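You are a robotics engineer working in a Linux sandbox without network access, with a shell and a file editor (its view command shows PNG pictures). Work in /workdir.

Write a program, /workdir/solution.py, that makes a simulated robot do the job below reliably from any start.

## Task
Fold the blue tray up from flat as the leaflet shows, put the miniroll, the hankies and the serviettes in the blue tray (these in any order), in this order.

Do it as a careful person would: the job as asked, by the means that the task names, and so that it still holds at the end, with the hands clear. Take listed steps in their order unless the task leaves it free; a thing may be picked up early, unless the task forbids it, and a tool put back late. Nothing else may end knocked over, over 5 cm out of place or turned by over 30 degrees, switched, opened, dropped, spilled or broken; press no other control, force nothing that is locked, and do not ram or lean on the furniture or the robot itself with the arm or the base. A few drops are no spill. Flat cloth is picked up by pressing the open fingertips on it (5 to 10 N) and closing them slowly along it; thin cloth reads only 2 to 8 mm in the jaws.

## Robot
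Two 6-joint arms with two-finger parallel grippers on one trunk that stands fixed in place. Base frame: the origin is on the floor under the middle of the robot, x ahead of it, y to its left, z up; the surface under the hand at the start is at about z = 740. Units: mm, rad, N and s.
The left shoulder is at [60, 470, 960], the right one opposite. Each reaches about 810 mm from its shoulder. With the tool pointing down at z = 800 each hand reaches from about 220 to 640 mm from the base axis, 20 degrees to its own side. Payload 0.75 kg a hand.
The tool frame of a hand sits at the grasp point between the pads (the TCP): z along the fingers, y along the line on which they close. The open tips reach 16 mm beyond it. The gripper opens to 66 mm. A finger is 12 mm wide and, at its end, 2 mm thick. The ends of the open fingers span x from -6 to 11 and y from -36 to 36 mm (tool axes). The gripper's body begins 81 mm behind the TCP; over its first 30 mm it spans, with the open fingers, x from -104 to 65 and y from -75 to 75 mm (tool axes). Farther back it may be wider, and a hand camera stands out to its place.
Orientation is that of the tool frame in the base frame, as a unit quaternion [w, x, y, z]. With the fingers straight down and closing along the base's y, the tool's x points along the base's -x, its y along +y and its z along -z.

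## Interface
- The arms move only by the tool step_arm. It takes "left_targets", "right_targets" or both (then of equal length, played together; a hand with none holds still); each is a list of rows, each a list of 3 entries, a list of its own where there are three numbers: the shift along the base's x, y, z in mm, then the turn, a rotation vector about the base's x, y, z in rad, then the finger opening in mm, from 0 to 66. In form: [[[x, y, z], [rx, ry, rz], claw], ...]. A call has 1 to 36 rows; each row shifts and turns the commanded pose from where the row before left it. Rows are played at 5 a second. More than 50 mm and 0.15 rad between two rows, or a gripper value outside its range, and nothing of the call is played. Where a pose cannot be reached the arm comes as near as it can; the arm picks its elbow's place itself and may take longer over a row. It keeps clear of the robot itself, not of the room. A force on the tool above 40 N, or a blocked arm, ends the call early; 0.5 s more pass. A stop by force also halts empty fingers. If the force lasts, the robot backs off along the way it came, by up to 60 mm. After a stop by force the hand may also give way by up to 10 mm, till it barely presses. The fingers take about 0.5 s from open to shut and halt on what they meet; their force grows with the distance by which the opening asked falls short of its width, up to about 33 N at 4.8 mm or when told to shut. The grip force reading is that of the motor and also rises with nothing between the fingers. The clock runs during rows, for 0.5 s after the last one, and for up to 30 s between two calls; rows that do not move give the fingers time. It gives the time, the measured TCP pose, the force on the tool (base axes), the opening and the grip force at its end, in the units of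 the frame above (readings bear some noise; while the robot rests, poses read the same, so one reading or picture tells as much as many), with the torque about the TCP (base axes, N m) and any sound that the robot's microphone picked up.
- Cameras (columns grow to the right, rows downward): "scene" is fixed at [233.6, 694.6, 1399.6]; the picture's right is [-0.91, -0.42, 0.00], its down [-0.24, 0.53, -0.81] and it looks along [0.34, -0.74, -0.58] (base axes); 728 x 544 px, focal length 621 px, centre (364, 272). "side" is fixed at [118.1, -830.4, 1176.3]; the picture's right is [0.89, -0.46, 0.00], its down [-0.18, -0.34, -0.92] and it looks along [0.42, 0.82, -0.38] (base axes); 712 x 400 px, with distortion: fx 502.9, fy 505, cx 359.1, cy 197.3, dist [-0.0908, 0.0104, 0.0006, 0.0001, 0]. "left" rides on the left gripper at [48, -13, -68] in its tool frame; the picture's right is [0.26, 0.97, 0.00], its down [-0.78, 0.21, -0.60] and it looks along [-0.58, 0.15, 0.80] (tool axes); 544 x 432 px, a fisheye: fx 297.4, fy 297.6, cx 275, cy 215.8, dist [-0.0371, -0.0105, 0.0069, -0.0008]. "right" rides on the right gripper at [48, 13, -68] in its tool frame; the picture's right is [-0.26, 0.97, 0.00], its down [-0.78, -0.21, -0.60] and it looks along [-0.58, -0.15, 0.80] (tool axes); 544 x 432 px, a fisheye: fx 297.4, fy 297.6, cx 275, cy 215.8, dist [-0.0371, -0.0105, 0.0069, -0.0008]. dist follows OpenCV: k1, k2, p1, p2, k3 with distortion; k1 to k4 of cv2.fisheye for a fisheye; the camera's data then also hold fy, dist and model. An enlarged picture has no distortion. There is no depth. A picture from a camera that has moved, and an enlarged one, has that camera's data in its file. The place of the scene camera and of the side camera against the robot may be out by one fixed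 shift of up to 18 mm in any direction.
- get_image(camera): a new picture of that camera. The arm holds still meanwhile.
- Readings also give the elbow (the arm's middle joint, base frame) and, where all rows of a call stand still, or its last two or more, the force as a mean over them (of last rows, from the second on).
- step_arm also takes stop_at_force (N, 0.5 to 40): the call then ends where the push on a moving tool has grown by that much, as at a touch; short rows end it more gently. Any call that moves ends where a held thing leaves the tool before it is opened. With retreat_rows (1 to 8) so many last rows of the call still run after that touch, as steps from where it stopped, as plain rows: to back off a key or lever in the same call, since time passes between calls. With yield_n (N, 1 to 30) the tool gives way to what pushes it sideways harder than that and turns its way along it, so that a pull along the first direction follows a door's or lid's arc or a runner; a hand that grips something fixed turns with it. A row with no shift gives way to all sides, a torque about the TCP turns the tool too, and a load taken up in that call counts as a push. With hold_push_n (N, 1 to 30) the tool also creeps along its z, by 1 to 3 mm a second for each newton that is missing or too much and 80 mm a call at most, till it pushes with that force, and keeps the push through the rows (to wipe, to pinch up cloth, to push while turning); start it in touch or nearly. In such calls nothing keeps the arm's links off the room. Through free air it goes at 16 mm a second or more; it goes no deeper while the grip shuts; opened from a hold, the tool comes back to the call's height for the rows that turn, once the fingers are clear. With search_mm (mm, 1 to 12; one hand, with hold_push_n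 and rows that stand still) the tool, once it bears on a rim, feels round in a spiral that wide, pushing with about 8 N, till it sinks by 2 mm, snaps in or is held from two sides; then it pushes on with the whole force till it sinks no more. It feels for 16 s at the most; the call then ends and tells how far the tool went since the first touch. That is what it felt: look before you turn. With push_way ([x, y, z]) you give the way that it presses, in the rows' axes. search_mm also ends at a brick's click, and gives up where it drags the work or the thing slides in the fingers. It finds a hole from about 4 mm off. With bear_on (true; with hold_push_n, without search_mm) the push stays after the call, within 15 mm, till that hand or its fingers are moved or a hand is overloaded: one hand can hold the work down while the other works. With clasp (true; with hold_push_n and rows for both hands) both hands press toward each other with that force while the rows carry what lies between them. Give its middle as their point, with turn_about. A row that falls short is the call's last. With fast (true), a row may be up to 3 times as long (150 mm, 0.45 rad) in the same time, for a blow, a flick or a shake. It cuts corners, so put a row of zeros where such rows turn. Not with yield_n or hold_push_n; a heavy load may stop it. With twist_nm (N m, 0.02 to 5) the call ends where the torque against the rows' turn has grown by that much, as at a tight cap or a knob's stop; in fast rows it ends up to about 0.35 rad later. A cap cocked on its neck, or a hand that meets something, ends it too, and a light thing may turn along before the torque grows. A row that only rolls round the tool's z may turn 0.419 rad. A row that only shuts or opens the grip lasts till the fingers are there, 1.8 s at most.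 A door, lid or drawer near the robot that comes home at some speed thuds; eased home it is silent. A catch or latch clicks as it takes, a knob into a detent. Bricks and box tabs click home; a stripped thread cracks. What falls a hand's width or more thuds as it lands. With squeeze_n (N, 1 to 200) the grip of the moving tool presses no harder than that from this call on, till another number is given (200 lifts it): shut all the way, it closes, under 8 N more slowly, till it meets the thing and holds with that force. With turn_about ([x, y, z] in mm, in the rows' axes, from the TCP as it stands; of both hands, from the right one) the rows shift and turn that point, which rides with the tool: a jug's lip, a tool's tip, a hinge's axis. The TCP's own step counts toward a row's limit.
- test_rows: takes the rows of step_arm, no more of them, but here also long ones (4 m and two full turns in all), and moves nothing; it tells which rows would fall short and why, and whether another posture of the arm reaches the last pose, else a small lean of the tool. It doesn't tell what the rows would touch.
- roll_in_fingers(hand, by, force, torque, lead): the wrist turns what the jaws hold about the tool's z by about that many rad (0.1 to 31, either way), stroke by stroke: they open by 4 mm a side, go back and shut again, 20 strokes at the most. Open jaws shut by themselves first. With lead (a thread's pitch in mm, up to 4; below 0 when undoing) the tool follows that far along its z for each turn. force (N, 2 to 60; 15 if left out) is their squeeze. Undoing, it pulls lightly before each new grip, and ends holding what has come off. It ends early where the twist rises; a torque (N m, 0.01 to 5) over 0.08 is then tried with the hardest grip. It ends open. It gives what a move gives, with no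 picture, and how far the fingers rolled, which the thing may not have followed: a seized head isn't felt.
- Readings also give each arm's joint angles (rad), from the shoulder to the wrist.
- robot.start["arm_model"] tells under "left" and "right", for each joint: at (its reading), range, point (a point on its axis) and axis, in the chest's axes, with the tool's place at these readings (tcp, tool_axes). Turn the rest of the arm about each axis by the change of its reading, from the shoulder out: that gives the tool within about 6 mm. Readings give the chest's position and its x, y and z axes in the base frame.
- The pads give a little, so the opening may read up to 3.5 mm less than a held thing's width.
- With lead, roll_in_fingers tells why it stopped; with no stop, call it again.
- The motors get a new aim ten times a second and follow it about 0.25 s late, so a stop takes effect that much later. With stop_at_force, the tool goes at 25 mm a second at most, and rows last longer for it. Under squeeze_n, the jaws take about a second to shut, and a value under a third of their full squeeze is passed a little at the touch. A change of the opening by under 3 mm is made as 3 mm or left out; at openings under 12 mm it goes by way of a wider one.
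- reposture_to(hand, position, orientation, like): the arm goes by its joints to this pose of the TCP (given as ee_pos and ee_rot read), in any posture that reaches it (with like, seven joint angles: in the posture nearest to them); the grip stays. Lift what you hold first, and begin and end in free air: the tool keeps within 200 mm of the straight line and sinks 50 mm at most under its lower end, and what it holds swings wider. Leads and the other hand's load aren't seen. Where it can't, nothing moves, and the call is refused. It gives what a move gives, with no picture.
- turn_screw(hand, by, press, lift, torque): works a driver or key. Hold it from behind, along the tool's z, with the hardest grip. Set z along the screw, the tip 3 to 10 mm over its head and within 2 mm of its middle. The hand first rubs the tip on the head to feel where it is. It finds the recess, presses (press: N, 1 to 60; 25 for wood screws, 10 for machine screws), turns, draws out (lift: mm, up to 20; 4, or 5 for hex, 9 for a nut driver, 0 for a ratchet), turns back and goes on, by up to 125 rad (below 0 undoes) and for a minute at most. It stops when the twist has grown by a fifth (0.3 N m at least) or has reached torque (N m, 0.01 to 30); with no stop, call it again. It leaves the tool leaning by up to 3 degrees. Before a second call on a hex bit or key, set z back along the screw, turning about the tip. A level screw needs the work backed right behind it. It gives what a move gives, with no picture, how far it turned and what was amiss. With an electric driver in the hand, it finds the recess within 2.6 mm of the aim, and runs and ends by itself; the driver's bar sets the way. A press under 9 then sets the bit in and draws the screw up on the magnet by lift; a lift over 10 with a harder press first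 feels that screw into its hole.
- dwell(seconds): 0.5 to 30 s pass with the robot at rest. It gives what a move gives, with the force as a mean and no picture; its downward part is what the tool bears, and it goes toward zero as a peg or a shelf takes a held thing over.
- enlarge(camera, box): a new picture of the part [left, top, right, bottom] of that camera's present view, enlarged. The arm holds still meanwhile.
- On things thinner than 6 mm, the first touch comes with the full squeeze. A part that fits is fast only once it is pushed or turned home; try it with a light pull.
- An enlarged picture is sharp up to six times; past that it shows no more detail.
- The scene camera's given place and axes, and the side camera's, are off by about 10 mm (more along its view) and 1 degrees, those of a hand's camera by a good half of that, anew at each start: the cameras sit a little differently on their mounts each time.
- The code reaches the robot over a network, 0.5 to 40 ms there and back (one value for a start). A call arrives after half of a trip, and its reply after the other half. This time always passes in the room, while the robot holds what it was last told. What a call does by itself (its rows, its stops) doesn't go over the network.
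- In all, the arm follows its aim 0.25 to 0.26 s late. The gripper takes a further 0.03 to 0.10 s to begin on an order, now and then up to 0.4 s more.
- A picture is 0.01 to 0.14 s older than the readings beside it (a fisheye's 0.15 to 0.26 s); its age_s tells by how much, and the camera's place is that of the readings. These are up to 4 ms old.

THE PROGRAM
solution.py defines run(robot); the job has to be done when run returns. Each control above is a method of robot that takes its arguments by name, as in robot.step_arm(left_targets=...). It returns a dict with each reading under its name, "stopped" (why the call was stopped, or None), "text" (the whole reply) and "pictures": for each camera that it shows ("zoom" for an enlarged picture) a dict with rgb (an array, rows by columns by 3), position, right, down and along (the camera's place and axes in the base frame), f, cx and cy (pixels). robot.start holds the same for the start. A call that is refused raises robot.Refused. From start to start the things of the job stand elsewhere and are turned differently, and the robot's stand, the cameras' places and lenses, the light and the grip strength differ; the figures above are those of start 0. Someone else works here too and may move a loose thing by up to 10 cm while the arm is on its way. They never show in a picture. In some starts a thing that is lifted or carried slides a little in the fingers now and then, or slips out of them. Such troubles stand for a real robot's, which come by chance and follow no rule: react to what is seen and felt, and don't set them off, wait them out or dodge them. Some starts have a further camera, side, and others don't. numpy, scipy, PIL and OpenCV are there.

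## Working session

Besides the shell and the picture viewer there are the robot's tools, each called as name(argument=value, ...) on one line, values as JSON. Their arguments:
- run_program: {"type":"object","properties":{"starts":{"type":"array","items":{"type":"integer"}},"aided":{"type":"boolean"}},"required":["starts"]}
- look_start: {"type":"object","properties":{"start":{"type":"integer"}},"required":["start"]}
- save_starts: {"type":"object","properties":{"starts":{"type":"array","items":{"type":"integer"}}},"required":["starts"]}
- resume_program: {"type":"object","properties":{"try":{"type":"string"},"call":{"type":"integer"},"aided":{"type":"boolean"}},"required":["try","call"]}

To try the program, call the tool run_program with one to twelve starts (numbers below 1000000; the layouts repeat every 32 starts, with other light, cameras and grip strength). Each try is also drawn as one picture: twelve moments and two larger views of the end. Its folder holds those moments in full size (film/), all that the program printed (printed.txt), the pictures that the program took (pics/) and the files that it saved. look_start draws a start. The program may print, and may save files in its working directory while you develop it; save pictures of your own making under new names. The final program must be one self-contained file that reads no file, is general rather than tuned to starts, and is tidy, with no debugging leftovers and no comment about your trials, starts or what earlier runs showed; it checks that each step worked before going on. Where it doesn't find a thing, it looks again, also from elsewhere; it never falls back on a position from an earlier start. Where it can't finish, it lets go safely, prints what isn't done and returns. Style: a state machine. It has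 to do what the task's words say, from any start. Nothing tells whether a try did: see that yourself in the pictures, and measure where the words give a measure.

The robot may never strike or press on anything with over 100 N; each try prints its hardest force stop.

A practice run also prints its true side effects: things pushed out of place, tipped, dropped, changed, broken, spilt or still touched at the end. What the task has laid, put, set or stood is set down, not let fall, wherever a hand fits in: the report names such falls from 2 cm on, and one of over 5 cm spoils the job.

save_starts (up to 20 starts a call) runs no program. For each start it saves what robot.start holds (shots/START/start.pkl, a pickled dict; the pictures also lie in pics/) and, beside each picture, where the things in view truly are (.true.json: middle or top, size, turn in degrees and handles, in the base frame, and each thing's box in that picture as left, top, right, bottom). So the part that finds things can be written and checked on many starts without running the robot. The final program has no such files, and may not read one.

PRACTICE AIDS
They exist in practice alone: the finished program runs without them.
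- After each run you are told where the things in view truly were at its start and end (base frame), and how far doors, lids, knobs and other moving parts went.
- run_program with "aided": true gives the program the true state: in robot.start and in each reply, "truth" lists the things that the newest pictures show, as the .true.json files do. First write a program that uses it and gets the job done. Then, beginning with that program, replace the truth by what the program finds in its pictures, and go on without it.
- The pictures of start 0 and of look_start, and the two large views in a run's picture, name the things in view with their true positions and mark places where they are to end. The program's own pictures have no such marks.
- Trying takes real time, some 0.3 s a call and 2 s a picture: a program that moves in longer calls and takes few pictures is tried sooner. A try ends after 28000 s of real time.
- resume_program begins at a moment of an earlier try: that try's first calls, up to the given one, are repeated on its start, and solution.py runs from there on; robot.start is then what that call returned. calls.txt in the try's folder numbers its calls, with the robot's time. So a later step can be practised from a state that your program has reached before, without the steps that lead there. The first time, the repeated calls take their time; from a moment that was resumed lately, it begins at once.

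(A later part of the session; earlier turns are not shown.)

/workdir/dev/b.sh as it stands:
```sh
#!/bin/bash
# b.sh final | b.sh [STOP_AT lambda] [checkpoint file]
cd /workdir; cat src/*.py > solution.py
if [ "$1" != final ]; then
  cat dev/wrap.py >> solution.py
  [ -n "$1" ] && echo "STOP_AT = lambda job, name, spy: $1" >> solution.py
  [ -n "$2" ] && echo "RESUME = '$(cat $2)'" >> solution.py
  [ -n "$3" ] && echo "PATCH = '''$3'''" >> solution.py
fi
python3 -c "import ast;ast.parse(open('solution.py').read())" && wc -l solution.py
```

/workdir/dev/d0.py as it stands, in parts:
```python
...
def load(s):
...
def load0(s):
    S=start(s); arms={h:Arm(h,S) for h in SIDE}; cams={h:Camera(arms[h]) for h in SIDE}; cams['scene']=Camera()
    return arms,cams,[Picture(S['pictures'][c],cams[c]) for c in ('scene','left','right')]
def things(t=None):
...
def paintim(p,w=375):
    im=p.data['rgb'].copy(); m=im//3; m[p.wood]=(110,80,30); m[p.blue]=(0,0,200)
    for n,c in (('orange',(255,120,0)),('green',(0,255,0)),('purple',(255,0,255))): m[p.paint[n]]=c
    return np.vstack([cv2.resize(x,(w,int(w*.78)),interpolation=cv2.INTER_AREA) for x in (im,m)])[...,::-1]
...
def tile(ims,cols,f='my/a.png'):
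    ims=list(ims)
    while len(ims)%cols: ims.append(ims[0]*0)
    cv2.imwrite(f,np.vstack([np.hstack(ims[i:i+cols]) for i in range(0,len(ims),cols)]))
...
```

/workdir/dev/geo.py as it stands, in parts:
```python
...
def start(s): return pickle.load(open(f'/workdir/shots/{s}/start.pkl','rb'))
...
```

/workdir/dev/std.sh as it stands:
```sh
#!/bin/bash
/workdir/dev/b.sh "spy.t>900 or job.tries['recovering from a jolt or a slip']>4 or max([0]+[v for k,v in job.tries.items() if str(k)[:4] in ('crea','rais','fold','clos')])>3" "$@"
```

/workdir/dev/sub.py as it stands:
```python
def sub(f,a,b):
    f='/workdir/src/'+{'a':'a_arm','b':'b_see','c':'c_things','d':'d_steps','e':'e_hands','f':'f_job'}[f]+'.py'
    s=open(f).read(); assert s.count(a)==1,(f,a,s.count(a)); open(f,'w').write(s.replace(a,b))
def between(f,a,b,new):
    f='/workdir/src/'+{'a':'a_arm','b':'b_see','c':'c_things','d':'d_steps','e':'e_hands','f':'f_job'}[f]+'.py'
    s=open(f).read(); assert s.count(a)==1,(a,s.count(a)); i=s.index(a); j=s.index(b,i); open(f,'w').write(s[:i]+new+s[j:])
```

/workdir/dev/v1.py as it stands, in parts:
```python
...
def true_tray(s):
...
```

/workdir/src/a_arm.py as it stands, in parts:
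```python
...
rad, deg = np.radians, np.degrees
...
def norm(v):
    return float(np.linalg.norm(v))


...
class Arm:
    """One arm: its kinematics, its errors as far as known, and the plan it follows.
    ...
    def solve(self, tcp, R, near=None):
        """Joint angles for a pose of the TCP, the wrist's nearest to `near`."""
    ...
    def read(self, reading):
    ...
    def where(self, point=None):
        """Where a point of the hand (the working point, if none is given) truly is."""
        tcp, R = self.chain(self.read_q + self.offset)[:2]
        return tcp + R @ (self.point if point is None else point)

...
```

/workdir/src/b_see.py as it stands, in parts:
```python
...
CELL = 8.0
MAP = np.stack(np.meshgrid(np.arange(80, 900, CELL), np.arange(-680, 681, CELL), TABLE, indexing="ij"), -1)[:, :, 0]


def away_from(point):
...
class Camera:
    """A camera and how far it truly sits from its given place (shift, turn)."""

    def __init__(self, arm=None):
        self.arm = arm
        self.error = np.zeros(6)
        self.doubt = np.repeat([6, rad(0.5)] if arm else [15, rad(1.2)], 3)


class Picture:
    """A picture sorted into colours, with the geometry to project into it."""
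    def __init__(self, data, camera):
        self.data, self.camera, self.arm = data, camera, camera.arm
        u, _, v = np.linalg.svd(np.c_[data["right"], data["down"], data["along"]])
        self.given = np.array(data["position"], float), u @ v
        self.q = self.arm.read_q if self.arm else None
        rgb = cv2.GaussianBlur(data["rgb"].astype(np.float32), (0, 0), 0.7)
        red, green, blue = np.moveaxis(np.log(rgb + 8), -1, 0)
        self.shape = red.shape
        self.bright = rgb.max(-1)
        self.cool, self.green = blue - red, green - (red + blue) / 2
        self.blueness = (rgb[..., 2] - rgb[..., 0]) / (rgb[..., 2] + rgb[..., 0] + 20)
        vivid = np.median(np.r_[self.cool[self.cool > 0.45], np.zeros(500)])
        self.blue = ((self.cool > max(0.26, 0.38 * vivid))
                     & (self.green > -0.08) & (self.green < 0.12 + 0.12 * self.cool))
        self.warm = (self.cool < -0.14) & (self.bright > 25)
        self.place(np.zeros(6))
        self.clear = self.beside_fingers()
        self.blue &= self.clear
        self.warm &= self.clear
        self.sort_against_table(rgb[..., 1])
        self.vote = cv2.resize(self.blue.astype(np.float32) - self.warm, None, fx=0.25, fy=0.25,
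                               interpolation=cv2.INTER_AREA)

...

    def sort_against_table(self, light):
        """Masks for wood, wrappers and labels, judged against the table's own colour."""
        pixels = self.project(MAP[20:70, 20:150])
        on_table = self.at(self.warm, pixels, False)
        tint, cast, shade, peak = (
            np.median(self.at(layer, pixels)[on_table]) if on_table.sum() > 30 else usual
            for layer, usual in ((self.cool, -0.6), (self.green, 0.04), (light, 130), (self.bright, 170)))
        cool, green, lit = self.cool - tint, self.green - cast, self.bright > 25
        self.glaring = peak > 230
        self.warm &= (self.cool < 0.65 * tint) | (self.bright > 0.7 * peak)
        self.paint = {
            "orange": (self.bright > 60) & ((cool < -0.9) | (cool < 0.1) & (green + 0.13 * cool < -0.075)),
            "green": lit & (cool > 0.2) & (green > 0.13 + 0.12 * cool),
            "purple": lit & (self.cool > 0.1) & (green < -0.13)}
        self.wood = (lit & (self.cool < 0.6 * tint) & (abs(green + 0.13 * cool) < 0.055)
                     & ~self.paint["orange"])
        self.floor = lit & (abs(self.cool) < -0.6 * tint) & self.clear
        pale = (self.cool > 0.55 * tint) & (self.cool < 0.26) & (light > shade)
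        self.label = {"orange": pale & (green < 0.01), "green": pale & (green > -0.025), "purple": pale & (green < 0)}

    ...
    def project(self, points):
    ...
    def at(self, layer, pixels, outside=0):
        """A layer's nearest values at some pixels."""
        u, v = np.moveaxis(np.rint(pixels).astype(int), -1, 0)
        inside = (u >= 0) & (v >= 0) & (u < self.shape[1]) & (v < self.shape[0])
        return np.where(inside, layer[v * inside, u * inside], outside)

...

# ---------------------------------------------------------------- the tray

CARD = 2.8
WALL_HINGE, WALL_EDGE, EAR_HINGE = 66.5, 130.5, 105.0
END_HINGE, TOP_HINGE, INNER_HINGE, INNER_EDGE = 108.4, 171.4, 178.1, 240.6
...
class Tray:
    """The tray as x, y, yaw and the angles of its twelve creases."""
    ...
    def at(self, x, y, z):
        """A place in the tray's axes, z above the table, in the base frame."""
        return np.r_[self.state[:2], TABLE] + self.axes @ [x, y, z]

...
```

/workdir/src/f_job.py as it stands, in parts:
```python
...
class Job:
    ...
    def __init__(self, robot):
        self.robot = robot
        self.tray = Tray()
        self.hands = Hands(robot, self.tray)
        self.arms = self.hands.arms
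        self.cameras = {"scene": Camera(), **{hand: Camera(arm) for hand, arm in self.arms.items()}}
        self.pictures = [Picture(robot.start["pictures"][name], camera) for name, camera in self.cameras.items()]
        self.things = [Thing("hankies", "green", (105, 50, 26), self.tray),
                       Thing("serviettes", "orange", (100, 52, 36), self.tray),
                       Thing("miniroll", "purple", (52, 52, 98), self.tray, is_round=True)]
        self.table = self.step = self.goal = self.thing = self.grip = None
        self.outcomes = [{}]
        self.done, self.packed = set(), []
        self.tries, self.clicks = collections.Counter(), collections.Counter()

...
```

```bash
cd /workdir && cat > dev/t30.py <<'E'
exec(open('dev/d0.py').read())
import os
from multiprocessing import Pool
def one(s):
    cv2.setNumThreads(1)
    arms,cams,P=load0(s); c,y=true_tray(s); t=Tray(c[0],c[1],y); out=[]
    gx,gy=np.meshgrid(np.linspace(-90,90,19),np.linspace(-130,130,27))
    inside=np.array([t.at(a,b,2) for a,b in zip(gx.flat,gy.flat)])
    ring=np.array([t.at(a,b,0) for a in np.linspace(-140,140,15) for sg in (-1,1) for b in sg*np.linspace(200,330,10) if abs(a)>100 or abs(b)>280])
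    for n,p in zip(('scene','left','right'),P):
        row=[]
        for pts in (ring,inside):
            px=p.project(pts); ok=p.at(p.clear,px,False)&(p.at(p.bright,px)>40)
            row+=[np.median(p.at(l,px)[ok]) if ok.sum()>15 else np.nan for l in (p.cool,p.green,p.bright)]
        out.append((s,n,*row))
    return out
if __name__=='__main__':
    S=sorted(int(d) for d in os.listdir('shots'))
    with Pool(2) as p: R=[r for o in p.map(one,S) for r in o]
    pickle.dump(R,open('my/chroma.pkl','wb'))
    A=np.array([r[2:] for r in R],float)
    np.set_printoptions(precision=2)
    for q in (0,1,5,25,50,75,95,99,100): print(q,np.nanpercentile(A,q,0))
    for r in R:
        if r[2]>-.38 or r[2]<-1.05 or r[3]>.14 or r[3]<-.05 or r[5]<.45 or r[5]>1.3 or r[4]>235 or r[4]<75: print(r[0],r[1],np.array(r[2:]))
E
python3 dev/t30.py
```

```text
0 [-0.80 -0.03 51.74  0.32 -0.03 94.34]
1 [ -0.70  -0.01 116.14   0.37  -0.00 130.18]
5 [ -0.64   0.00 133.19   0.44   0.01 145.02]
25 [ -0.54   0.02 151.11   0.58   0.03 162.04]
50 [ -0.47   0.03 164.60   0.68   0.05 175.50]
75 [ -0.40   0.04 179.50   0.77   0.07 189.77]
95 [ -0.28   0.06 202.73   0.91   0.10 212.23]
99 [ -0.07   0.08 216.29   1.01   0.13 230.34]
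100 [   0.06    0.12  254.41    1.19    0.17  254.57]
2 scene [  0.02  -0.02  51.74   0.91   0.09 135.78]
7 scene [ -0.28  -0.00 173.20   0.55   0.02 197.46]
7 left [ -0.20   0.02 175.14   0.56   0.02 212.50]
7 right [ -0.24   0.01 181.15   0.47   0.01 203.06]
8 scene [ -0.33   0.03 140.22   0.70   0.06 171.96]
9 left [ -0.38   0.02 182.71   0.55   0.03 186.16]
18 left [ -0.32   0.02 196.15   0.51   0.04 197.79]
18 right [ -0.30   0.02 184.08   0.58   0.02 210.35]
19 left [ -0.29   0.03 137.42   0.72   0.03 214.16]
19 right [   0.02    0.01  192.51    0.52    0.01  214.73]
21 scene [ -0.00   0.01 119.67   0.72   0.04 199.50]
21 left [ -0.35   0.02 187.78   0.58   0.02 203.35]
21 right [ -0.33   0.02 195.11   0.58   0.02 217.85]
22 right [ -0.29   0.04 254.41   0.32   0.08 254.57]
25 left [ -0.37   0.03 181.98   0.54   0.04 188.09]
28 right [ -0.38   0.01 178.80   0.55   0.02 191.58]
30 left [ -0.37   0.02 175.99   0.69   0.04 195.68]
30 right [ -0.36   0.01 168.06   0.66   0.03 183.79]
202 right [ -0.38   0.05 132.38   0.67   0.05 165.69]
204 scene [ -0.28   0.01 217.76   0.53   0.02 243.88]
204 left [ -0.29   0.01 194.21   0.46   0.01 204.23]
204 right [ -0.26   0.02 203.92   0.47   0.01 236.36]
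209 right [ -0.34   0.01 170.34   0.57   0.02 200.50]
210 scene [ -0.33  -0.01 169.10   0.61   0.00 196.04]
210 left [ -0.30   0.02 171.67   0.54   0.03 173.37]
210 right [ -0.32   0.00 184.59   0.41  -0.01 197.59]
211 scene [ -0.11   0.03 149.39   0.76   0.07 159.26]
211 right [ -0.34   0.03 159.36   0.71   0.05 168.99]
212 left [ -0.38   0.03 170.95   0.77   0.06 191.24]
212 right [ -0.30   0.04 174.55   0.81   0.07 213.42]
214 scene [ -0.37   0.00 139.52   0.80   0.05 161.97]
214 left [ -0.34  -0.01 172.82   0.70   0.02 187.07]
218 left [ -0.33   0.03 154.44   0.75   0.06 177.48]
222 left [ -0.36   0.04 162.82   0.86   0.07 185.81]
223 right [ -0.44  -0.01 200.92   0.38  -0.00 182.09]
226 scene [ -0.70   0.05 152.32   0.38   0.00 106.21]
227 left [ -0.35  -0.00 179.28   0.55   0.01 187.91]
228 left [ -0.43  -0.02 191.55   0.40  -0.01 178.64]
228 right [ -0.33   0.01 187.53   0.54   0.02 201.16]
231 left [ -0.34   0.01 215.52   0.49   0.01 221.52]
234 scene [ -0.12   0.02 150.60   0.52   0.02 201.91]
234 left [ -0.33   0.01 197.99   0.48   0.01 201.10]
234 right [ -0.25   0.01 188.42   0.47   0.00 220.07]
239 left [ -0.46   0.01 199.67   0.43   0.02 187.27]
239 right [ -0.31   0.01 179.86   0.44   0.02 181.85]
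242 left [ -0.04   0.00 186.87   0.50   0.02 193.02]
244 right [ -0.34   0.03 167.39   0.58   0.04 183.23]
247 scene [ -0.33   0.01 138.25   0.60   0.03 187.57]
247 left [ -0.35   0.00 177.04   0.49   0.01 181.23]
247 right [ -0.30   0.00 193.42   0.51   0.01 196.69]
248 left [ -0.39   0.01 212.83   0.39   0.01 199.17]
248 right [ -0.40   0.02 205.31   0.38   0.01 211.45]
249 left [ -0.35   0.03 193.26   0.55   0.04 205.25]
254 right [ -0.39   0.01 203.43   0.43   0.01 201.29]
256 right [ -0.36   0.02 173.63   0.55   0.02 188.89]
261 left [ -0.32   0.03 204.32   0.56   0.04 219.94]
261 right [ -0.38   0.03 168.97   0.52   0.04 173.82]
264 left [ -0.35   0.02 210.55   0.56   0.03 224.23]
264 right [ -0.34   0.02 195.96   0.49   0.02 222.67]
265 left [ -0.27   0.04 191.23   0.63   0.05 223.53]
265 right [ -0.38   0.03 169.11   0.56   0.03 188.43]
271 scene [ -0.22   0.02 165.31   0.52   0.02 196.10]
271 left [ -0.27   0.01 185.74   0.49   0.01 199.54]
271 right [ -0.13   0.00 194.74   0.42  -0.01 208.60]
273 scene [ -0.35   0.01 183.32   0.51   0.02 190.92]
273 left [ -0.37   0.01 174.25   0.44   0.01 179.44]
273 right [ -0.33   0.01 189.02   0.39   0.01 198.70]
275 right [ -0.09   0.04 157.27   0.60   0.05 162.02]
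276 right [ -0.36   0.02 159.38   0.50   0.01 169.58]
278 right [ -0.35   0.03 132.43   0.85   0.07 173.19]
300 scene [ -0.36   0.01 177.94   0.61   0.03 199.05]
300 left [ -0.27   0.01 195.40   0.51   0.02 206.05]
300 right [ -0.29   0.01 163.24   0.37  -0.00 177.88]
303 right [ -0.27   0.02 178.57   0.58   0.03 199.96]
305 scene [ -0.28  -0.00 152.31   0.55   0.02 190.32]
305 left [ -0.34   0.01 172.65   0.51   0.02 184.53]
305 right [ -0.26   0.01 189.76   0.45   0.01 210.34]
306 right [ -0.46   0.02 194.68   0.41   0.02 200.44]
307 right [ -0.38   0.01 193.35   0.45   0.02 190.35]
309 scene [ -0.38   0.03 155.63   0.77   0.07 175.28]
309 left [ -0.29   0.03 178.37   0.63   0.04 205.39]
309 right [ -0.34   0.02 176.85   0.59   0.02 192.53]
312 left [ -0.37   0.01 157.96   0.56   0.02 162.97]
312 right [ -0.31   0.01 171.22   0.59   0.01 196.99]
314 scene [ -0.21   0.04 121.22   0.82   0.08 148.16]
317 left [ -0.34   0.04 154.02   0.74   0.06 178.05]
318 left [ -0.36   0.02 206.66   0.61   0.03 228.49]
318 right [ -0.32   0.03 204.08   0.53   0.03 222.09]
326 left [ -0.41  -0.03 201.71   0.37  -0.03 184.68]
326 right [ -0.36   0.00 185.08   0.45   0.00 186.30]
327 left [ -0.34   0.05 152.99   0.72   0.07 178.78]
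329 left [ -0.28   0.02 180.62   0.59   0.03 198.56]
329 right [ -0.43   0.00 194.27   0.41   0.00 191.78]
330 scene [ -0.27   0.03 165.14   0.79   0.05 203.90]
330 left [ -0.38   0.01 179.21   0.58   0.03 188.51]
335 scene [ -0.32   0.00 187.32   0.49   0.01 194.86]
335 left [ -0.31   0.01 188.51   0.48   0.01 196.38]
335 right [ -0.24   0.01 184.45   0.46   0.00 202.41]
336 scene [ -0.34   0.01 153.24   0.80   0.06 180.08]
336 left [ -0.35   0.01 158.32   0.71   0.04 176.96]
337 right [ -0.35   0.03 135.09   0.73   0.04 165.76]
339 scene [ -0.30   0.01 187.36   0.48   0.00 204.34]
339 left [ -0.27   0.01 155.46   0.47   0.00 176.35]
339 right [ -0.21   0.01 184.70   0.40   0.00 203.05]
341 left [ -0.21   0.04 184.57   0.77   0.05 230.11]
341 right [ -0.32   0.04 184.77   0.59   0.05 210.01]
346 left [ -0.38   0.01 195.29   0.43   0.02 187.12]
346 right [ -0.31   0.02 180.94   0.50   0.02 196.56]
347 right [ -0.50   0.05 156.12   0.45   0.03 161.15]
350 left [ -0.34   0.01 208.86   0.54   0.02 213.93]
350 right [ -0.37   0.02 194.56   0.44   0.02 197.33]
354 left [ -0.30   0.02 176.25   0.68   0.04 191.83]
354 right [ -0.33   0.03 179.17   0.67   0.04 208.83]
356 left [ -0.36   0.03 185.66   0.63   0.04 193.25]
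357 left [ -0.31   0.02 208.01   0.63   0.03 233.91]
359 scene [ -0.08  -0.02 173.99   0.58   0.03 212.14]
362 scene [ -0.31   0.04 157.57   0.77   0.07 190.17]
362 left [ -0.36   0.04 166.69   0.64   0.06 182.72]
362 right [ -0.30   0.04 156.92   0.60   0.04 181.81]
364 left [ -0.37   0.01 179.01   0.61   0.02 193.86]
364 right [ -0.37   0.03 159.52   0.62   0.03 199.91]
366 right [ -0.31   0.03 177.67   0.60   0.04 209.70]
368 scene [ -0.26   0.04 160.03   0.86   0.10 179.08]
369 scene [ -0.36   0.01 166.73   0.70   0.05 189.92]
369 left [ -0.32   0.00 179.05   0.56   0.01 194.28]
369 right [ -0.35   0.01 155.24   0.58   0.02 191.71]
370 scene [ -0.32   0.03 175.44   0.58   0.04 194.77]
370 left [ -0.21   0.03 160.92   0.56   0.03 185.91]
370 right [ -0.38   0.02 204.54   0.37   0.01 202.56]
371 right [ -0.35   0.01 194.98   0.54   0.02 209.94]
373 left [ -0.32   0.03 174.87   0.58   0.04 191.99]
374 left [ -0.41   0.04 184.73   0.41   0.04 178.06]
374 right [ -0.41   0.01 210.37   0.40   0.01 200.78]
375 left [ -0.29   0.01 205.87   0.59   0.02 229.32]
375 right [ -0.17   0.05 243.36   0.52   0.13 254.55]
379 left [ -0.36  -0.00 183.61   0.43  -0.00 187.97]
379 right [ -0.29   0.00 231.74   0.39   0.00 249.00]
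382 scene [ -0.57   0.01 194.35   0.40   0.00 134.27]
382 right [ -0.47   0.02 204.29   0.43   0.02 187.51]
383 scene [ -0.36   0.02 182.61   0.59   0.03 186.21]
383 left [ -0.35   0.01 216.21   0.37   0.01 212.45]
383 right [ -0.28   0.00 182.45   0.41   0.00 184.78]
384 left [ -0.34   0.02 194.93   0.56   0.03 210.00]
386 scene [ -0.08  -0.02 112.12   0.48   0.01 173.43]
386 left [ -0.29  -0.01 201.04   0.49   0.00 190.03]
386 right [ -0.41  -0.01 219.14   0.35  -0.01 202.85]
389 left [ -0.42   0.02 196.29   0.42   0.02 191.48]
389 right [ -0.37   0.01 212.27   0.37   0.01 210.16]
395 left [ -0.29   0.01 180.85   0.61   0.02 197.61]
395 right [ -0.35   0.00 171.60   0.53   0.01 184.84]
400 left [ -0.37   0.01 190.63   0.61   0.03 201.87]
403 left [ -0.31   0.02 187.80   0.62   0.02 210.92]
403 right [   0.06    0.01  163.62    0.52    0.00  190.74]
406 scene [ -0.33   0.06 138.11   1.09   0.13 179.41]
409 scene [ -0.32   0.01 167.00   0.35  -0.01 121.31]
409 left [ -0.29   0.00 189.21   0.49   0.01 196.63]
409 right [ -0.26   0.00 202.91   0.49   0.00 221.35]
412 left [ -0.53   0.00 192.87   0.45   0.01 169.40]
412 right [ -0.49   0.01 192.08   0.41   0.01 177.74]
414 left [ -0.38   0.01 210.57   0.42   0.02 208.01]
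414 right [ -0.36   0.03 194.82   0.42   0.03 186.18]
415 left [ -0.37   0.03 150.73   0.81   0.06 172.81]
416 scene [ -0.37   0.02 179.84   0.49   0.02 187.50]
416 left [ -0.34   0.02 191.28   0.47   0.02 204.74]
416 right [ -0.36   0.03 167.90    nan    nan    nan]
418 scene [ -0.04  -0.01  75.88   0.86   0.09 167.77]
418 left [ -0.37   0.04 170.43   0.87   0.08 181.79]
1019 right [   0.05    0.12  151.55    1.19    0.15  254.46]
```

```bash
cd /workdir && python3 - <<'E'
exec(open('dev/sub.py').read())
sub('b','''        self.doubt = np.repeat([6, rad(0.5)] if arm else [15, rad(1.2)], 3)
''','''        self.doubt = np.repeat([6, rad(0.5)] if arm else [15, rad(1.2)], 3)
        self.gains = np.ones(3, np.float32)
''')
sub('b','''"""A camera and how far it truly sits from its given place (shift, turn)."""''','''"""A camera, how far it truly sits from its given place (shift, turn), and its white balance."""''')
sub('b','''        rgb = cv2.GaussianBlur(data["rgb"].astype(np.float32), (0, 0), 0.7)
''','''        rgb = cv2.GaussianBlur(np.minimum(data["rgb"] * camera.gains, 255), (0, 0), 0.7)
''')
sub('b','''    def sort_against_table(self, light):
        """Masks for wood, wrappers and labels, judged against the table's own colour."""
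        pixels = self.project(MAP[20:70, 20:150])
''','''    def table_colour(self):
        """Mean log of red, green and blue of the table, the warmest of the large areas in view."""
        pixels = self.project(WORKPLACE)
        u, v = np.rint(pixels[self.at(self.clear & (self.bright > 60), pixels, False)]).astype(int).T
        warmest = np.argsort(self.cool[v, u])[len(u) // 20:len(u) // 3]
        return np.log(self.data["rgb"][v, u][warmest] + 1.0).mean(0)

    def sort_against_table(self, light):
        """Masks for wood, wrappers and labels, judged against the table's own colour."""
        pixels = self.project(WORKPLACE)
''')
sub('b','''indexing="ij"), -1)[:, :, 0]
''','''indexing="ij"), -1)[:, :, 0]
WORKPLACE = MAP[20:70, 20:150]
''')
E
cat > dev/t31.py <<'E'
exec(open('dev/d0.py').read())
import os
from multiprocessing import Pool
def one(s):
    cv2.setNumThreads(1)
    arms,cams,P=load0(s); C=np.array([p.table_colour() for p in P]); L=C.mean(1); C-=L[:,None]
    D=C-np.median(C,0)
    return [(s,n,norm(d),d,c,np.exp(l)) for n,d,c,l in zip(('scene','left','right'),D,C,L)]
if __name__=='__main__':
    S=sorted(int(d) for d in os.listdir('shots'))
    with Pool(2) as p: R=[r for o in p.map(one,S) for r in o]
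    np.set_printoptions(precision=2)
    print('dev',np.percentile([r[2] for r in R],[50,75,90,95,99,100]))
    print('cool',np.percentile([r[4][2]-r[4][0] for r in R],[0,1,5,50,95,99,100]))
    print('level',np.percentile([r[5] for r in R],[0,1,5,50,95,99,100]))
    for r in sorted(R,key=lambda r:-r[2])[:10]: print(r[0],r[1],'%.2f'%r[2],r[3],r[4],int(r[5]))
E
time python3 dev/t31.py
```

```text
dev [ 0.02  0.05  0.08  0.11  0.14  0.44]
cool [-1.00 -0.84 -0.76 -0.55 -0.35 -0.29  0.01]
level [  65.51   83.45   93.48  122.70  162.35  175.94  216.49]
1019 right 0.44 [-0.34  0.05  0.27] [-0.05  0.08 -0.04] 134
320 scene 0.16 [ 0.11  0.01 -0.12] [ 0.32  0.04 -0.36] 110
403 scene 0.16 [ 0.11  0.01 -0.12] [ 0.28  0.02 -0.29] 116
411 scene 0.16 [ 0.11  0.00 -0.11] [ 0.35  0.03 -0.39] 124
251 right 0.16 [-0.11 -0.01  0.11] [ 0.21  0.03 -0.24] 145
337 right 0.15 [-0.11  0.00  0.11] [ 0.20  0.02 -0.22] 108
413 scene 0.15 [ 0.10  0.01 -0.11] [ 0.47  0.05 -0.52] 77
23 scene 0.14 [ 0.08  0.03 -0.11] [ 0.38  0.06 -0.44] 82
340 scene 0.14 [ 0.10  0.00 -0.10] [ 0.38  0.03 -0.41] 97
382 scene 0.14 [ 0.10  0.00 -0.10] [ 0.35  0.02 -0.37] 132
real	0m11.660s
user	0m19.138s
sys	0m2.244s
```

```bash
cd /workdir && python3 - <<'E'
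exec(open('dev/sub.py').read())
sub('b','''        rgb = cv2.GaussianBlur(np.minimum(data["rgb"] * camera.gains, 255), (0, 0), 0.7)
''','''        rgb = cv2.GaussianBlur(camera.balanced(data["rgb"]), (0, 0), 0.7)
''')
sub('b','''        self.gains = np.ones(3, np.float32)
''','''        self.gains = np.ones(3, np.float32)

    def balanced(self, rgb):
        """A picture without the colour cast; what is burnt out stays white."""
        burnt = (rgb[..., self.gains < 1] > 248).all(-1, keepdims=True) & (self.gains.min() < 1)
        return np.where(burnt, 255, np.minimum(rgb * self.gains, 255))
''')
sub('b','''

# ---------------------------------------------------------------- the tray
''','''

def balance_colours(pictures):
    """Sets the gains of a camera that shows the table in another colour than the others do."""
    colours = np.array([picture.table_colour() for picture in pictures])
    colours -= colours.mean(1, keepdims=True)
    for picture, cast in zip(pictures, colours - np.median(colours, 0)):
        if norm(cast) > 0.2:
            picture.camera.gains[:] = np.exp(-cast)


# ---------------------------------------------------------------- the tray
''')
sub('f','''        self.pictures = [Picture(robot.start["pictures"][name], camera) for name, camera in self.cameras.items()]
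''','''        at_start = lambda: [Picture(robot.start["pictures"][name], camera) for name, camera in self.cameras.items()]
        balance_colours(at_start())
        self.pictures = at_start()
''')
s=open('dev/d0.py').read()
s=s.replace("""    return arms,cams,[Picture(S['pictures'][c],cams[c]) for c in ('scene','left','right')]""","""    f=lambda:[Picture(S['pictures'][c],cams[c]) for c in ('scene','left','right')]
    balance_colours(f()); return arms,cams,f()""")
open('dev/d0.py','w').write(s)
E
cat > dev/t32.py <<'E'
exec(open('dev/d0.py').read())
from PIL import Image
arms,cams,P=load0(1019); S=start(1019); print(cams['right'].gains)
A=lambda c:(lambda u,_,v:u@v)(*np.linalg.svd(np.c_[c['right'],c['down'],c['along']]))
ims=[]
for n in ('000','004','007','014','018'):
    d='runs/075_start1019/pics/'+n+'_right'; c=json.load(open(d+'.json')); c['rgb']=np.array(Image.open(d+'.png').convert('RGB'))
    a=arms['right']; p0,R0=Arm('right',S).read_pose; m=R0.T@(S['pictures']['right']['position']-p0); M=R0.T@A(S['pictures']['right']); R=A(c)@M.T
    a.read_q=a.solve(c['position']-R@m,R); p=Picture(c,cams['right']); c['rgb']=cams['right'].balanced(c['rgb']).astype(np.uint8)
    ims.append(paintim(p,300))
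tile(ims,5)
E
python3 dev/t32.py
```

```text
[ 1.4  1.0  0.8]
```

View /workdir/my/a.png

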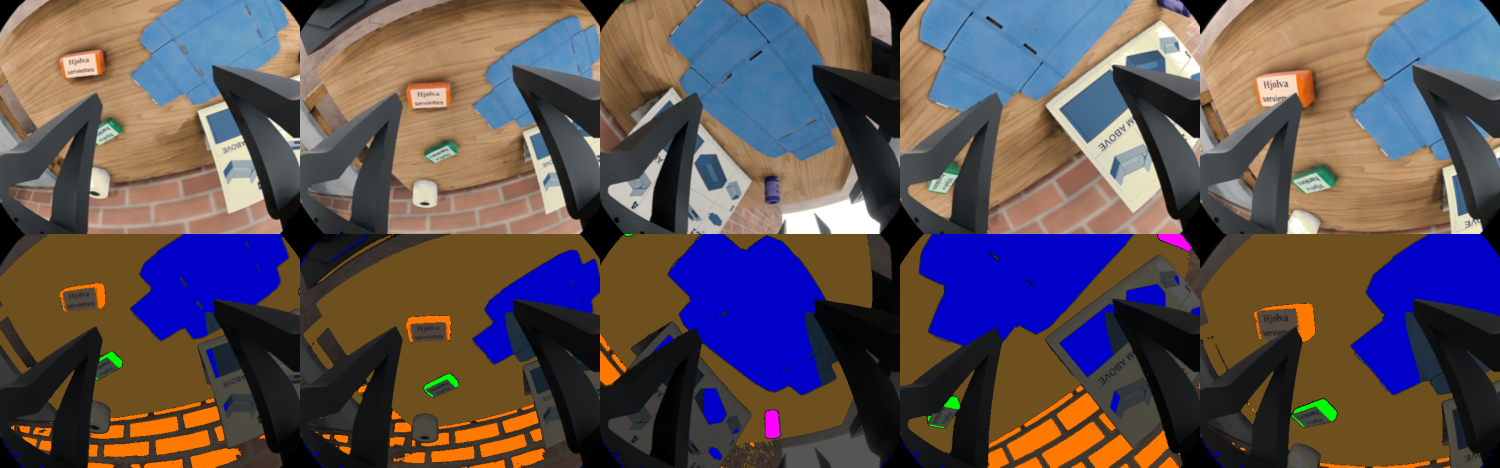

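```bash
cd /workdir && python3 - <<'E'
exec(open('dev/sub.py').read())
sub('b','''        burnt = (rgb[..., self.gains < 1] > 248).all(-1, keepdims=True) & (self.gains.min() < 1)
        return np.where(burnt, 255, np.minimum(rgb * self.gains, 255))
''','''        burnt = (rgb > 248).sum(-1, keepdims=True) > 1
        return np.minimum(rgb * np.where(burnt, np.maximum(self.gains, 1), self.gains), 255)
''')
E
python3 - <<'E'
exec(open('/workdir/dev/d0.py').read().replace("'src/","'/workdir/src/").replace("'dev'","'/workdir/dev'"))
c=Camera(); x=np.random.randint(0,256,(50,50,3)).astype(np.uint8); y=c.balanced(x); print(y.dtype,(y==x).all())
E
timeout 560 python3 dev/t15.py "[1019]+list(range(300,419))" | cut -c1-200 | grep -v "^{"; dev/std.sh
```

```text
float32 True
306 L18 [ 8.2 -6.7 -1.4] ag 283/0 edge 264 | han [-2.5 -3.6] -2 | ser [-8.3 -0.5] -1 | min [ 15.0  43.5] 0 REST 5.7s
329 L9 [ 3.6  3.2  0.2] ag 241/0 edge 264 | han [ 2.2  1.0] 0 | ser [ 1.4 -0.5] 1 | min --- 6.0s
334 L14 [ 2.6 -2.7  0.2] ag 196/0 edge 208 | han [16.1 -1.9] 2 | ser [ 0.1 -1.0] -2 | min [-1.8  3.4] 0 6.3s
335 L15 [-1.7  1.1  0.2] ag 215/0 edge 208 | han [ 1.5 -3.8] -0 | ser [-1.3 -1.7] 2 | min --- 5.8s
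352 L0 [ 3.1 -0.5 -0.0] ag 282/0 edge 256 | han [ 2.1 -0.7] 1 | ser [-1.0 -2.5] 0 | min --- 7.0s
362 L10 [ 1.1  4.5  0.7] ag 219/0 edge 264 | han [ 3.5  3.3] 0 | ser [ 3.0 -0.1] 1 | min --- 6.0s
369 L17 [ 6.5  2.1  0.1] ag 228/0 edge 208 | han [ 3.8 -3.7] 0 | ser --- | min [ 16.7 -22.4] 0 REST 3.5s
377 L25 [-1.7  7.2  0.5] ag 265/0 edge 256 | han [ 5.6  2.7] 1 | ser [ 3.4  0.2] 0 | min --- 5.9s
394 L10 [-5.6 -4.0  0.4] ag 208/0 edge 256 | han [ 3.0  0.3] 2 | ser [ 1.4 -0.8] 0 | min --- 5.9s
395 L11 [-30.5 -12.0   2.7] ag 160/27 edge 200 | han [ 13.3   6.8] 3 | ser [15.2 -0.8] 1 | min [-23.5   0.6] 0 10.7s
1992 solution.py
```

run_program(starts=[1019,375,22], aided=true)

```text
start 1019: the program ran to its end; ended at 559 s after 379 calls; force stops 0; side effects: none; picture: runs/082_start1019/film.png
truly, at the start (base frame, mm): blue tray middle [447.0, -69.0, 741.0], turned -68.0 degrees; miniroll middle [528.0, 257.0, 789.0], turned 176.0 degrees; blue tray inside top [451.0, -68.0, 743.0], turned -68.0 degrees; hankies middle [622.0, -450.0, 753.0], turned -72.0 degrees; serviettes middle [409.0, -406.0, 758.0], turned 74.0 degrees; blue tray left outer wall middle [395.0, 61.0, 741.0], turned to 0.0 degrees (shut 90.0, open 0.0); blue tray left front ear middle [307.0, 19.0, 741.0], turned to 0.0 degrees (shut 90.0, open 0.0); blue tray left wall top middle [381.0, 93.0, 741.0], turned to 0.0 degrees (shut 90.0, open 0.0); blue tray left inner wall middle [369.0, 125.0, 741.0], turned to 0.0 degrees (shut 90.0, open 0.0); blue tray left back ear middle [486.0, 92.0, 741.0], turned to 0.0 degrees (shut 90.0, open 0.0); blue tray right front ear middle [409.0, -230.0, 741.0], turned to 0.0 degrees (shut 90.0, open 0.0); blue tray front wall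 middle [356.0, -106.0, 741.0], turned to 0.0 degrees (shut 90.0, open 0.0); blue tray right outer wall middle [500.0, -199.0, 741.0], turned to 0.0 degrees (shut 90.0, open 0.0); blue tray right wall top middle [513.0, -231.0, 741.0], turned to 0.0 degrees (shut 90.0, open 0.0); blue tray right inner wall middle [526.0, -263.0, 741.0], turned to 0.0 degrees (shut 90.0, open 0.0); blue tray back wall middle [538.0, -32.0, 741.0], turned to 0.0 degrees (shut 90.0, open 0.0)
truly, at the end (base frame, mm): blue tray middle [401.0, -34.0, 741.0], turned -92.0 degrees; miniroll middle [401.0, 32.0, 792.0], turned 149.0 degrees; blue tray inside top [405.0, -34.0, 743.0], turned -92.0 degrees; hankies middle [405.0, -29.0, 756.0], turned -1.0 degrees; serviettes middle [400.0, -102.0, 761.0], turned 2.0 degrees; blue tray left wall top middle [405.0, 71.0, 805.0], turned to 81.2 degrees (shut 90.0, open 0.0); blue tray right wall top middle [398.0, -139.0, 805.0], turned to 82.3 degrees (shut 90.0, open 0.0); blue tray left front ear middle [368.0, 72.0, 772.0], turned to 89.6 degrees (shut 90.0, open 0.0); blue tray right front ear middle [361.0, -138.0, 772.0], turned to 89.6 degrees (shut 90.0, open 0.0); blue tray left outer wall middle [405.0, 74.0, 773.0], turned to 89.6 degrees (shut 90.0, open 0.0); blue tray right outer wall middle [398.0, -143.0, 773.0], turned to 89.6 degrees (shut 90.0, open 0.0); blue tray left inner wall middle [405.0, 67.0, 775.0], turned to 98.1 degrees (shut 90.0, open 0.0); blue tray right inner wall middle [398.0, -136.0, 774.0], turned to 97.0 degrees (shut 90.0, open 0.0); blue tray left back ear middle [442.0, 70.0, 772.0], turned to 89.6 degrees (shut 90.0, open 0.0); blue tray right back ear middle [435.0, -141.0, 772.0], turned to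 89.6 degrees (shut 90.0, open 0.0); blue tray front wall middle [335.0, -32.0, 773.0], turned to 89.3 degrees (shut 90.0, open 0.0)
truly, parts that move: blue tray left outer wall turns from 90 (shut) to 0 (open) degrees: 0 at the start, -0.1 to 90.5 on the way, 89.6 at the end; blue tray left front ear turns from 90 (shut) to 0 (open) degrees: 0 at the start, -27.9 to 154.5 on the way, 89.6 at the end; blue tray left wall top turns from 90 (shut) to 0 (open) degrees: 0 at the start, -0.7 to 98.3 on the way, 81.2 at the end; blue tray left inner wall turns from 90 (shut) to 0 (open) degrees: 0 at the start, 0 to 110.1 on the way, 98.1 at the end; blue tray left back ear turns from 90 (shut) to 0 (open) degrees: 0 at the start, -46.2 to 157.2 on the way, 89.6 at the end; blue tray right front ear turns from 90 (shut) to 0 (open) degrees: 0 at the start, -27.9 to 158.1 on the way, 89.6 at the end; blue tray front wall turns from 90 (shut) to 0 (open) degrees: 0 at the start, 0 to 146.9 on the way, 89.3 at the end; blue tray right outer wall turns from 90 (shut) to 0 (open) degrees: 0 at the start, -0.1 to 90.5 on the way, 89.6 at the end
The tray is folded; the miniroll, the hankies and the serviettes are in it.
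t 559.1 calls 379 pics 122 {'sliding the tray': 2}

start 375: the program ran to its end; ended at 560 s after 378 calls; force stops 0; side effects: none; picture: runs/082_start375/film.png
truly, at the start (base frame, mm): blue tray middle [377.0, -2.0, 741.0], turned 100.0 degrees; miniroll middle [516.0, 276.0, 789.0], turned 14.0 degrees; blue tray inside top [373.0, -3.0, 743.0], turned 100.0 degrees; hankies middle [352.0, -321.0, 753.0], turned 42.0 degrees; serviettes middle [520.0, -448.0, 758.0], turned 65.0 degrees; blue tray left back ear middle [306.0, -153.0, 741.0], turned to 0.0 degrees (shut 90.0, open 0.0); blue tray back wall middle [280.0, -20.0, 741.0], turned to 0.0 degrees (shut 90.0, open 0.0); blue tray right back ear middle [257.0, 113.0, 741.0], turned to 0.0 degrees (shut 90.0, open 0.0); blue tray left outer wall middle [402.0, -140.0, 741.0], turned to 0.0 degrees (shut 90.0, open 0.0); blue tray left wall top middle [409.0, -174.0, 741.0], turned to 0.0 degrees (shut 90.0, open 0.0); blue tray left inner wall middle [415.0, -208.0, 741.0], turned to 0.0 degrees (shut 90.0, open 0.0); blue tray right outer wall middle [352.0, 135.0, 741.0], turned to 0.0 degrees (shut 90.0, open 0.0); blue tray right wall top middle [345.0, 170.0, 741.0], turned to 0.0 degrees (shut 90.0, open 0.0); blue tray right inner wall middle [339.0, 203.0, 741.0], turned to 0.0 degrees (shut 90.0, open 0.0); blue tray front wall middle [474.0, 16.0, 741.0], turned to 0.0 degrees (shut 90.0, open 0.0); blue tray left front ear middle [497.0, -117.0, 741.0], turned to 0.0 degrees (shut 90.0, open 0.0)
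truly, at the end (base frame, mm): blue tray middle [338.0, 0.0, 741.0], turned 90.0 degrees; miniroll middle [338.0, 68.0, 792.0], turned -18.0 degrees; blue tray inside top [334.0, 0.0, 743.0], turned 90.0 degrees; hankies middle [339.0, -55.0, 756.0], turned 4.0 degrees; serviettes middle [325.0, 8.0, 761.0], turned 1.0 degrees; blue tray right wall top middle [338.0, 105.0, 805.0], turned to 82.7 degrees (shut 90.0, open 0.0); blue tray left wall top middle [339.0, -105.0, 805.0], turned to 86.0 degrees (shut 90.0, open 0.0); blue tray right back ear middle [301.0, 105.0, 772.0], turned to 89.6 degrees (shut 90.0, open 0.0); blue tray left back ear middle [302.0, -105.0, 772.0], turned to 89.6 degrees (shut 90.0, open 0.0); blue tray right outer wall middle [338.0, 108.0, 773.0], turned to 89.6 degrees (shut 90.0, open 0.0); blue tray left outer wall middle [339.0, -109.0, 773.0], turned to 89.6 degrees (shut 90.0, open 0.0); blue tray right inner wall middle [338.0, 101.0, 774.0], turned to 96.6 degrees (shut 90.0, open 0.0); blue tray left inner wall middle [339.0, -101.0, 774.0], turned to 93.3 degrees (shut 90.0, open 0.0); blue tray right front ear middle [375.0, 105.0, 772.0], turned to 89.6 degrees (shut 90.0, open 0.0); blue tray left front ear middle [376.0, -105.0, 772.0], turned to 89.6 degrees (shut 90.0, open 0.0); blue tray back wall middle [272.0, 0.0, 773.0], turned to 89.4 degrees (shut 90.0, open 0.0)
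truly, parts that move: blue tray left back ear turns from 90 (shut) to 0 (open) degrees: 0 at the start, -39.1 to 151.7 on the way, 89.6 at the end; blue tray back wall turns from 90 (shut) to 0 (open) degrees: 0 at the start, 0 to 149.7 on the way, 89.4 at the end; blue tray right back ear turns from 90 (shut) to 0 (open) degrees: 0 at the start, -39.1 to 154.5 on the way, 89.6 at the end; blue tray left outer wall turns from 90 (shut) to 0 (open) degrees: 0 at the start, -0.1 to 90.5 on the way, 89.6 at the end; blue tray left wall top turns from 90 (shut) to 0 (open) degrees: 0 at the start, -0.6 to 98.9 on the way, 86 at the end; blue tray left inner wall turns from 90 (shut) to 0 (open) degrees: 0 at the start, 0 to 107.6 on the way, 93.3 at the end; blue tray right outer wall turns from 90 (shut) to 0 (open) degrees: 0 at the start, -0.1 to 90.5 on the way, 89.6 at the end; blue tray right wall top turns from 90 (shut) to 0 (open) degrees: 0 at the start, -0.5 to 99.9 on the way, 82.7 at the end
The tray is folded; the miniroll, the hankies and the serviettes are in it.
t 559.4 calls 378 pics 116 {"creasing ('wall', 1)": 2}

start 22: the program ran to its end; ended at 602 s after 402 calls; force stops 0; side effects: none; picture: runs/082_start22/film.png
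truly, at the start (base frame, mm): blue tray middle [451.0, 1.0, 741.0], turned -105.0 degrees; miniroll middle [695.0, 284.0, 789.0], turned -131.0 degrees; blue tray inside top [455.0, 0.0, 743.0], turned -105.0 degrees; hankies middle [646.0, -346.0, 753.0], turned -166.0 degrees; serviettes middle [429.0, -382.0, 758.0], turned 102.0 degrees; blue tray left front ear middle [393.0, 156.0, 741.0], turned to 0.0 degrees (shut 90.0, open 0.0); blue tray front wall middle [356.0, 26.0, 741.0], turned to 0.0 degrees (shut 90.0, open 0.0); blue tray right inner wall middle [396.0, -201.0, 741.0], turned to 0.0 degrees (shut 90.0, open 0.0); blue tray left outer wall middle [487.0, 136.0, 741.0], turned to 0.0 degrees (shut 90.0, open 0.0); blue tray right wall top middle [405.0, -168.0, 741.0], turned to 0.0 degrees (shut 90.0, open 0.0); blue tray right outer wall middle [414.0, -134.0, 741.0], turned to 0.0 degrees (shut 90.0, open 0.0); blue tray left wall top middle [496.0, 170.0, 741.0], turned to 0.0 degrees (shut 90.0, open 0.0); blue tray left inner wall middle [505.0, 203.0, 741.0], turned to 0.0 degrees (shut 90.0, open 0.0); blue tray right back ear middle [509.0, -154.0, 741.0], turned to 0.0 degrees (shut 90.0, open 0.0); blue tray right front ear middle [322.0, -104.0, 741.0], turned to 0.0 degrees (shut 90.0, open 0.0); blue tray left back ear middle [579.0, 106.0, 741.0], turned to 0.0 degrees (shut 90.0, open 0.0)
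truly, at the end (base frame, mm): blue tray middle [412.0, -21.0, 741.0], turned -87.0 degrees; miniroll middle [412.0, 40.0, 792.0], turned -165.0 degrees; blue tray inside top [416.0, -20.0, 743.0], turned -87.0 degrees; hankies middle [416.0, -18.0, 756.0], turned -178.0 degrees; serviettes middle [419.0, -91.0, 761.0], turned 6.0 degrees; blue tray left wall top middle [407.0, 84.0, 805.0], turned to 82.5 degrees (shut 90.0, open 0.0); blue tray right wall top middle [417.0, -126.0, 805.0], turned to 81.2 degrees (shut 90.0, open 0.0); blue tray left front ear middle [370.0, 83.0, 772.0], turned to 89.6 degrees (shut 90.0, open 0.0); blue tray right front ear middle [380.0, -127.0, 772.0], turned to 89.6 degrees (shut 90.0, open 0.0); blue tray left outer wall middle [407.0, 88.0, 773.0], turned to 89.6 degrees (shut 90.0, open 0.0); blue tray right outer wall middle [417.0, -129.0, 773.0], turned to 89.6 degrees (shut 90.0, open 0.0); blue tray left inner wall middle [407.0, 81.0, 774.0], turned to 96.8 degrees (shut 90.0, open 0.0); blue tray right inner wall middle [417.0, -122.0, 775.0], turned to 98.1 degrees (shut 90.0, open 0.0); blue tray left back ear middle [444.0, 86.0, 772.0], turned to 89.6 degrees (shut 90.0, open 0.0); blue tray right back ear middle [454.0, -124.0, 772.0], turned to 89.6 degrees (shut 90.0, open 0.0); blue tray front wall middle [345.0, -24.0, 773.0], turned to 89.4 degrees (shut 90.0, open 0.0)
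truly, parts that move: blue tray left front ear turns from 90 (shut) to 0 (open) degrees: 0 at the start, -48 to 157 on the way, 89.6 at the end; blue tray front wall turns from 90 (shut) to 0 (open) degrees: 0 at the start, 0 to 152 on the way, 89.4 at the end; blue tray right inner wall turns from 90 (shut) to 0 (open) degrees: 0 at the start, 0 to 109.4 on the way, 98.1 at the end; blue tray left outer wall turns from 90 (shut) to 0 (open) degrees: 0 at the start, -0.1 to 90.5 on the way, 89.6 at the end; blue tray right wall top turns from 90 (shut) to 0 (open) degrees: 0 at the start, -0.6 to 99.2 on the way, 81.2 at the end; blue tray right outer wall turns from 90 (shut) to 0 (open) degrees: 0 at the start, -0.1 to 90.5 on the way, 89.6 at the end; blue tray left wall top turns from 90 (shut) to 0 (open) degrees: 0 at the start, -0.9 to 98.6 on the way, 82.5 at the end; blue tray left inner wall turns from 90 (shut) to 0 (open) degrees: 0 at the start, 0 to 110.7 on the way, 96.8 at the end
The tray is folded; the miniroll, the hankies and the serviettes are in it.
t 602.1 calls 402 pics 134 {'sliding the tray': 3}
```

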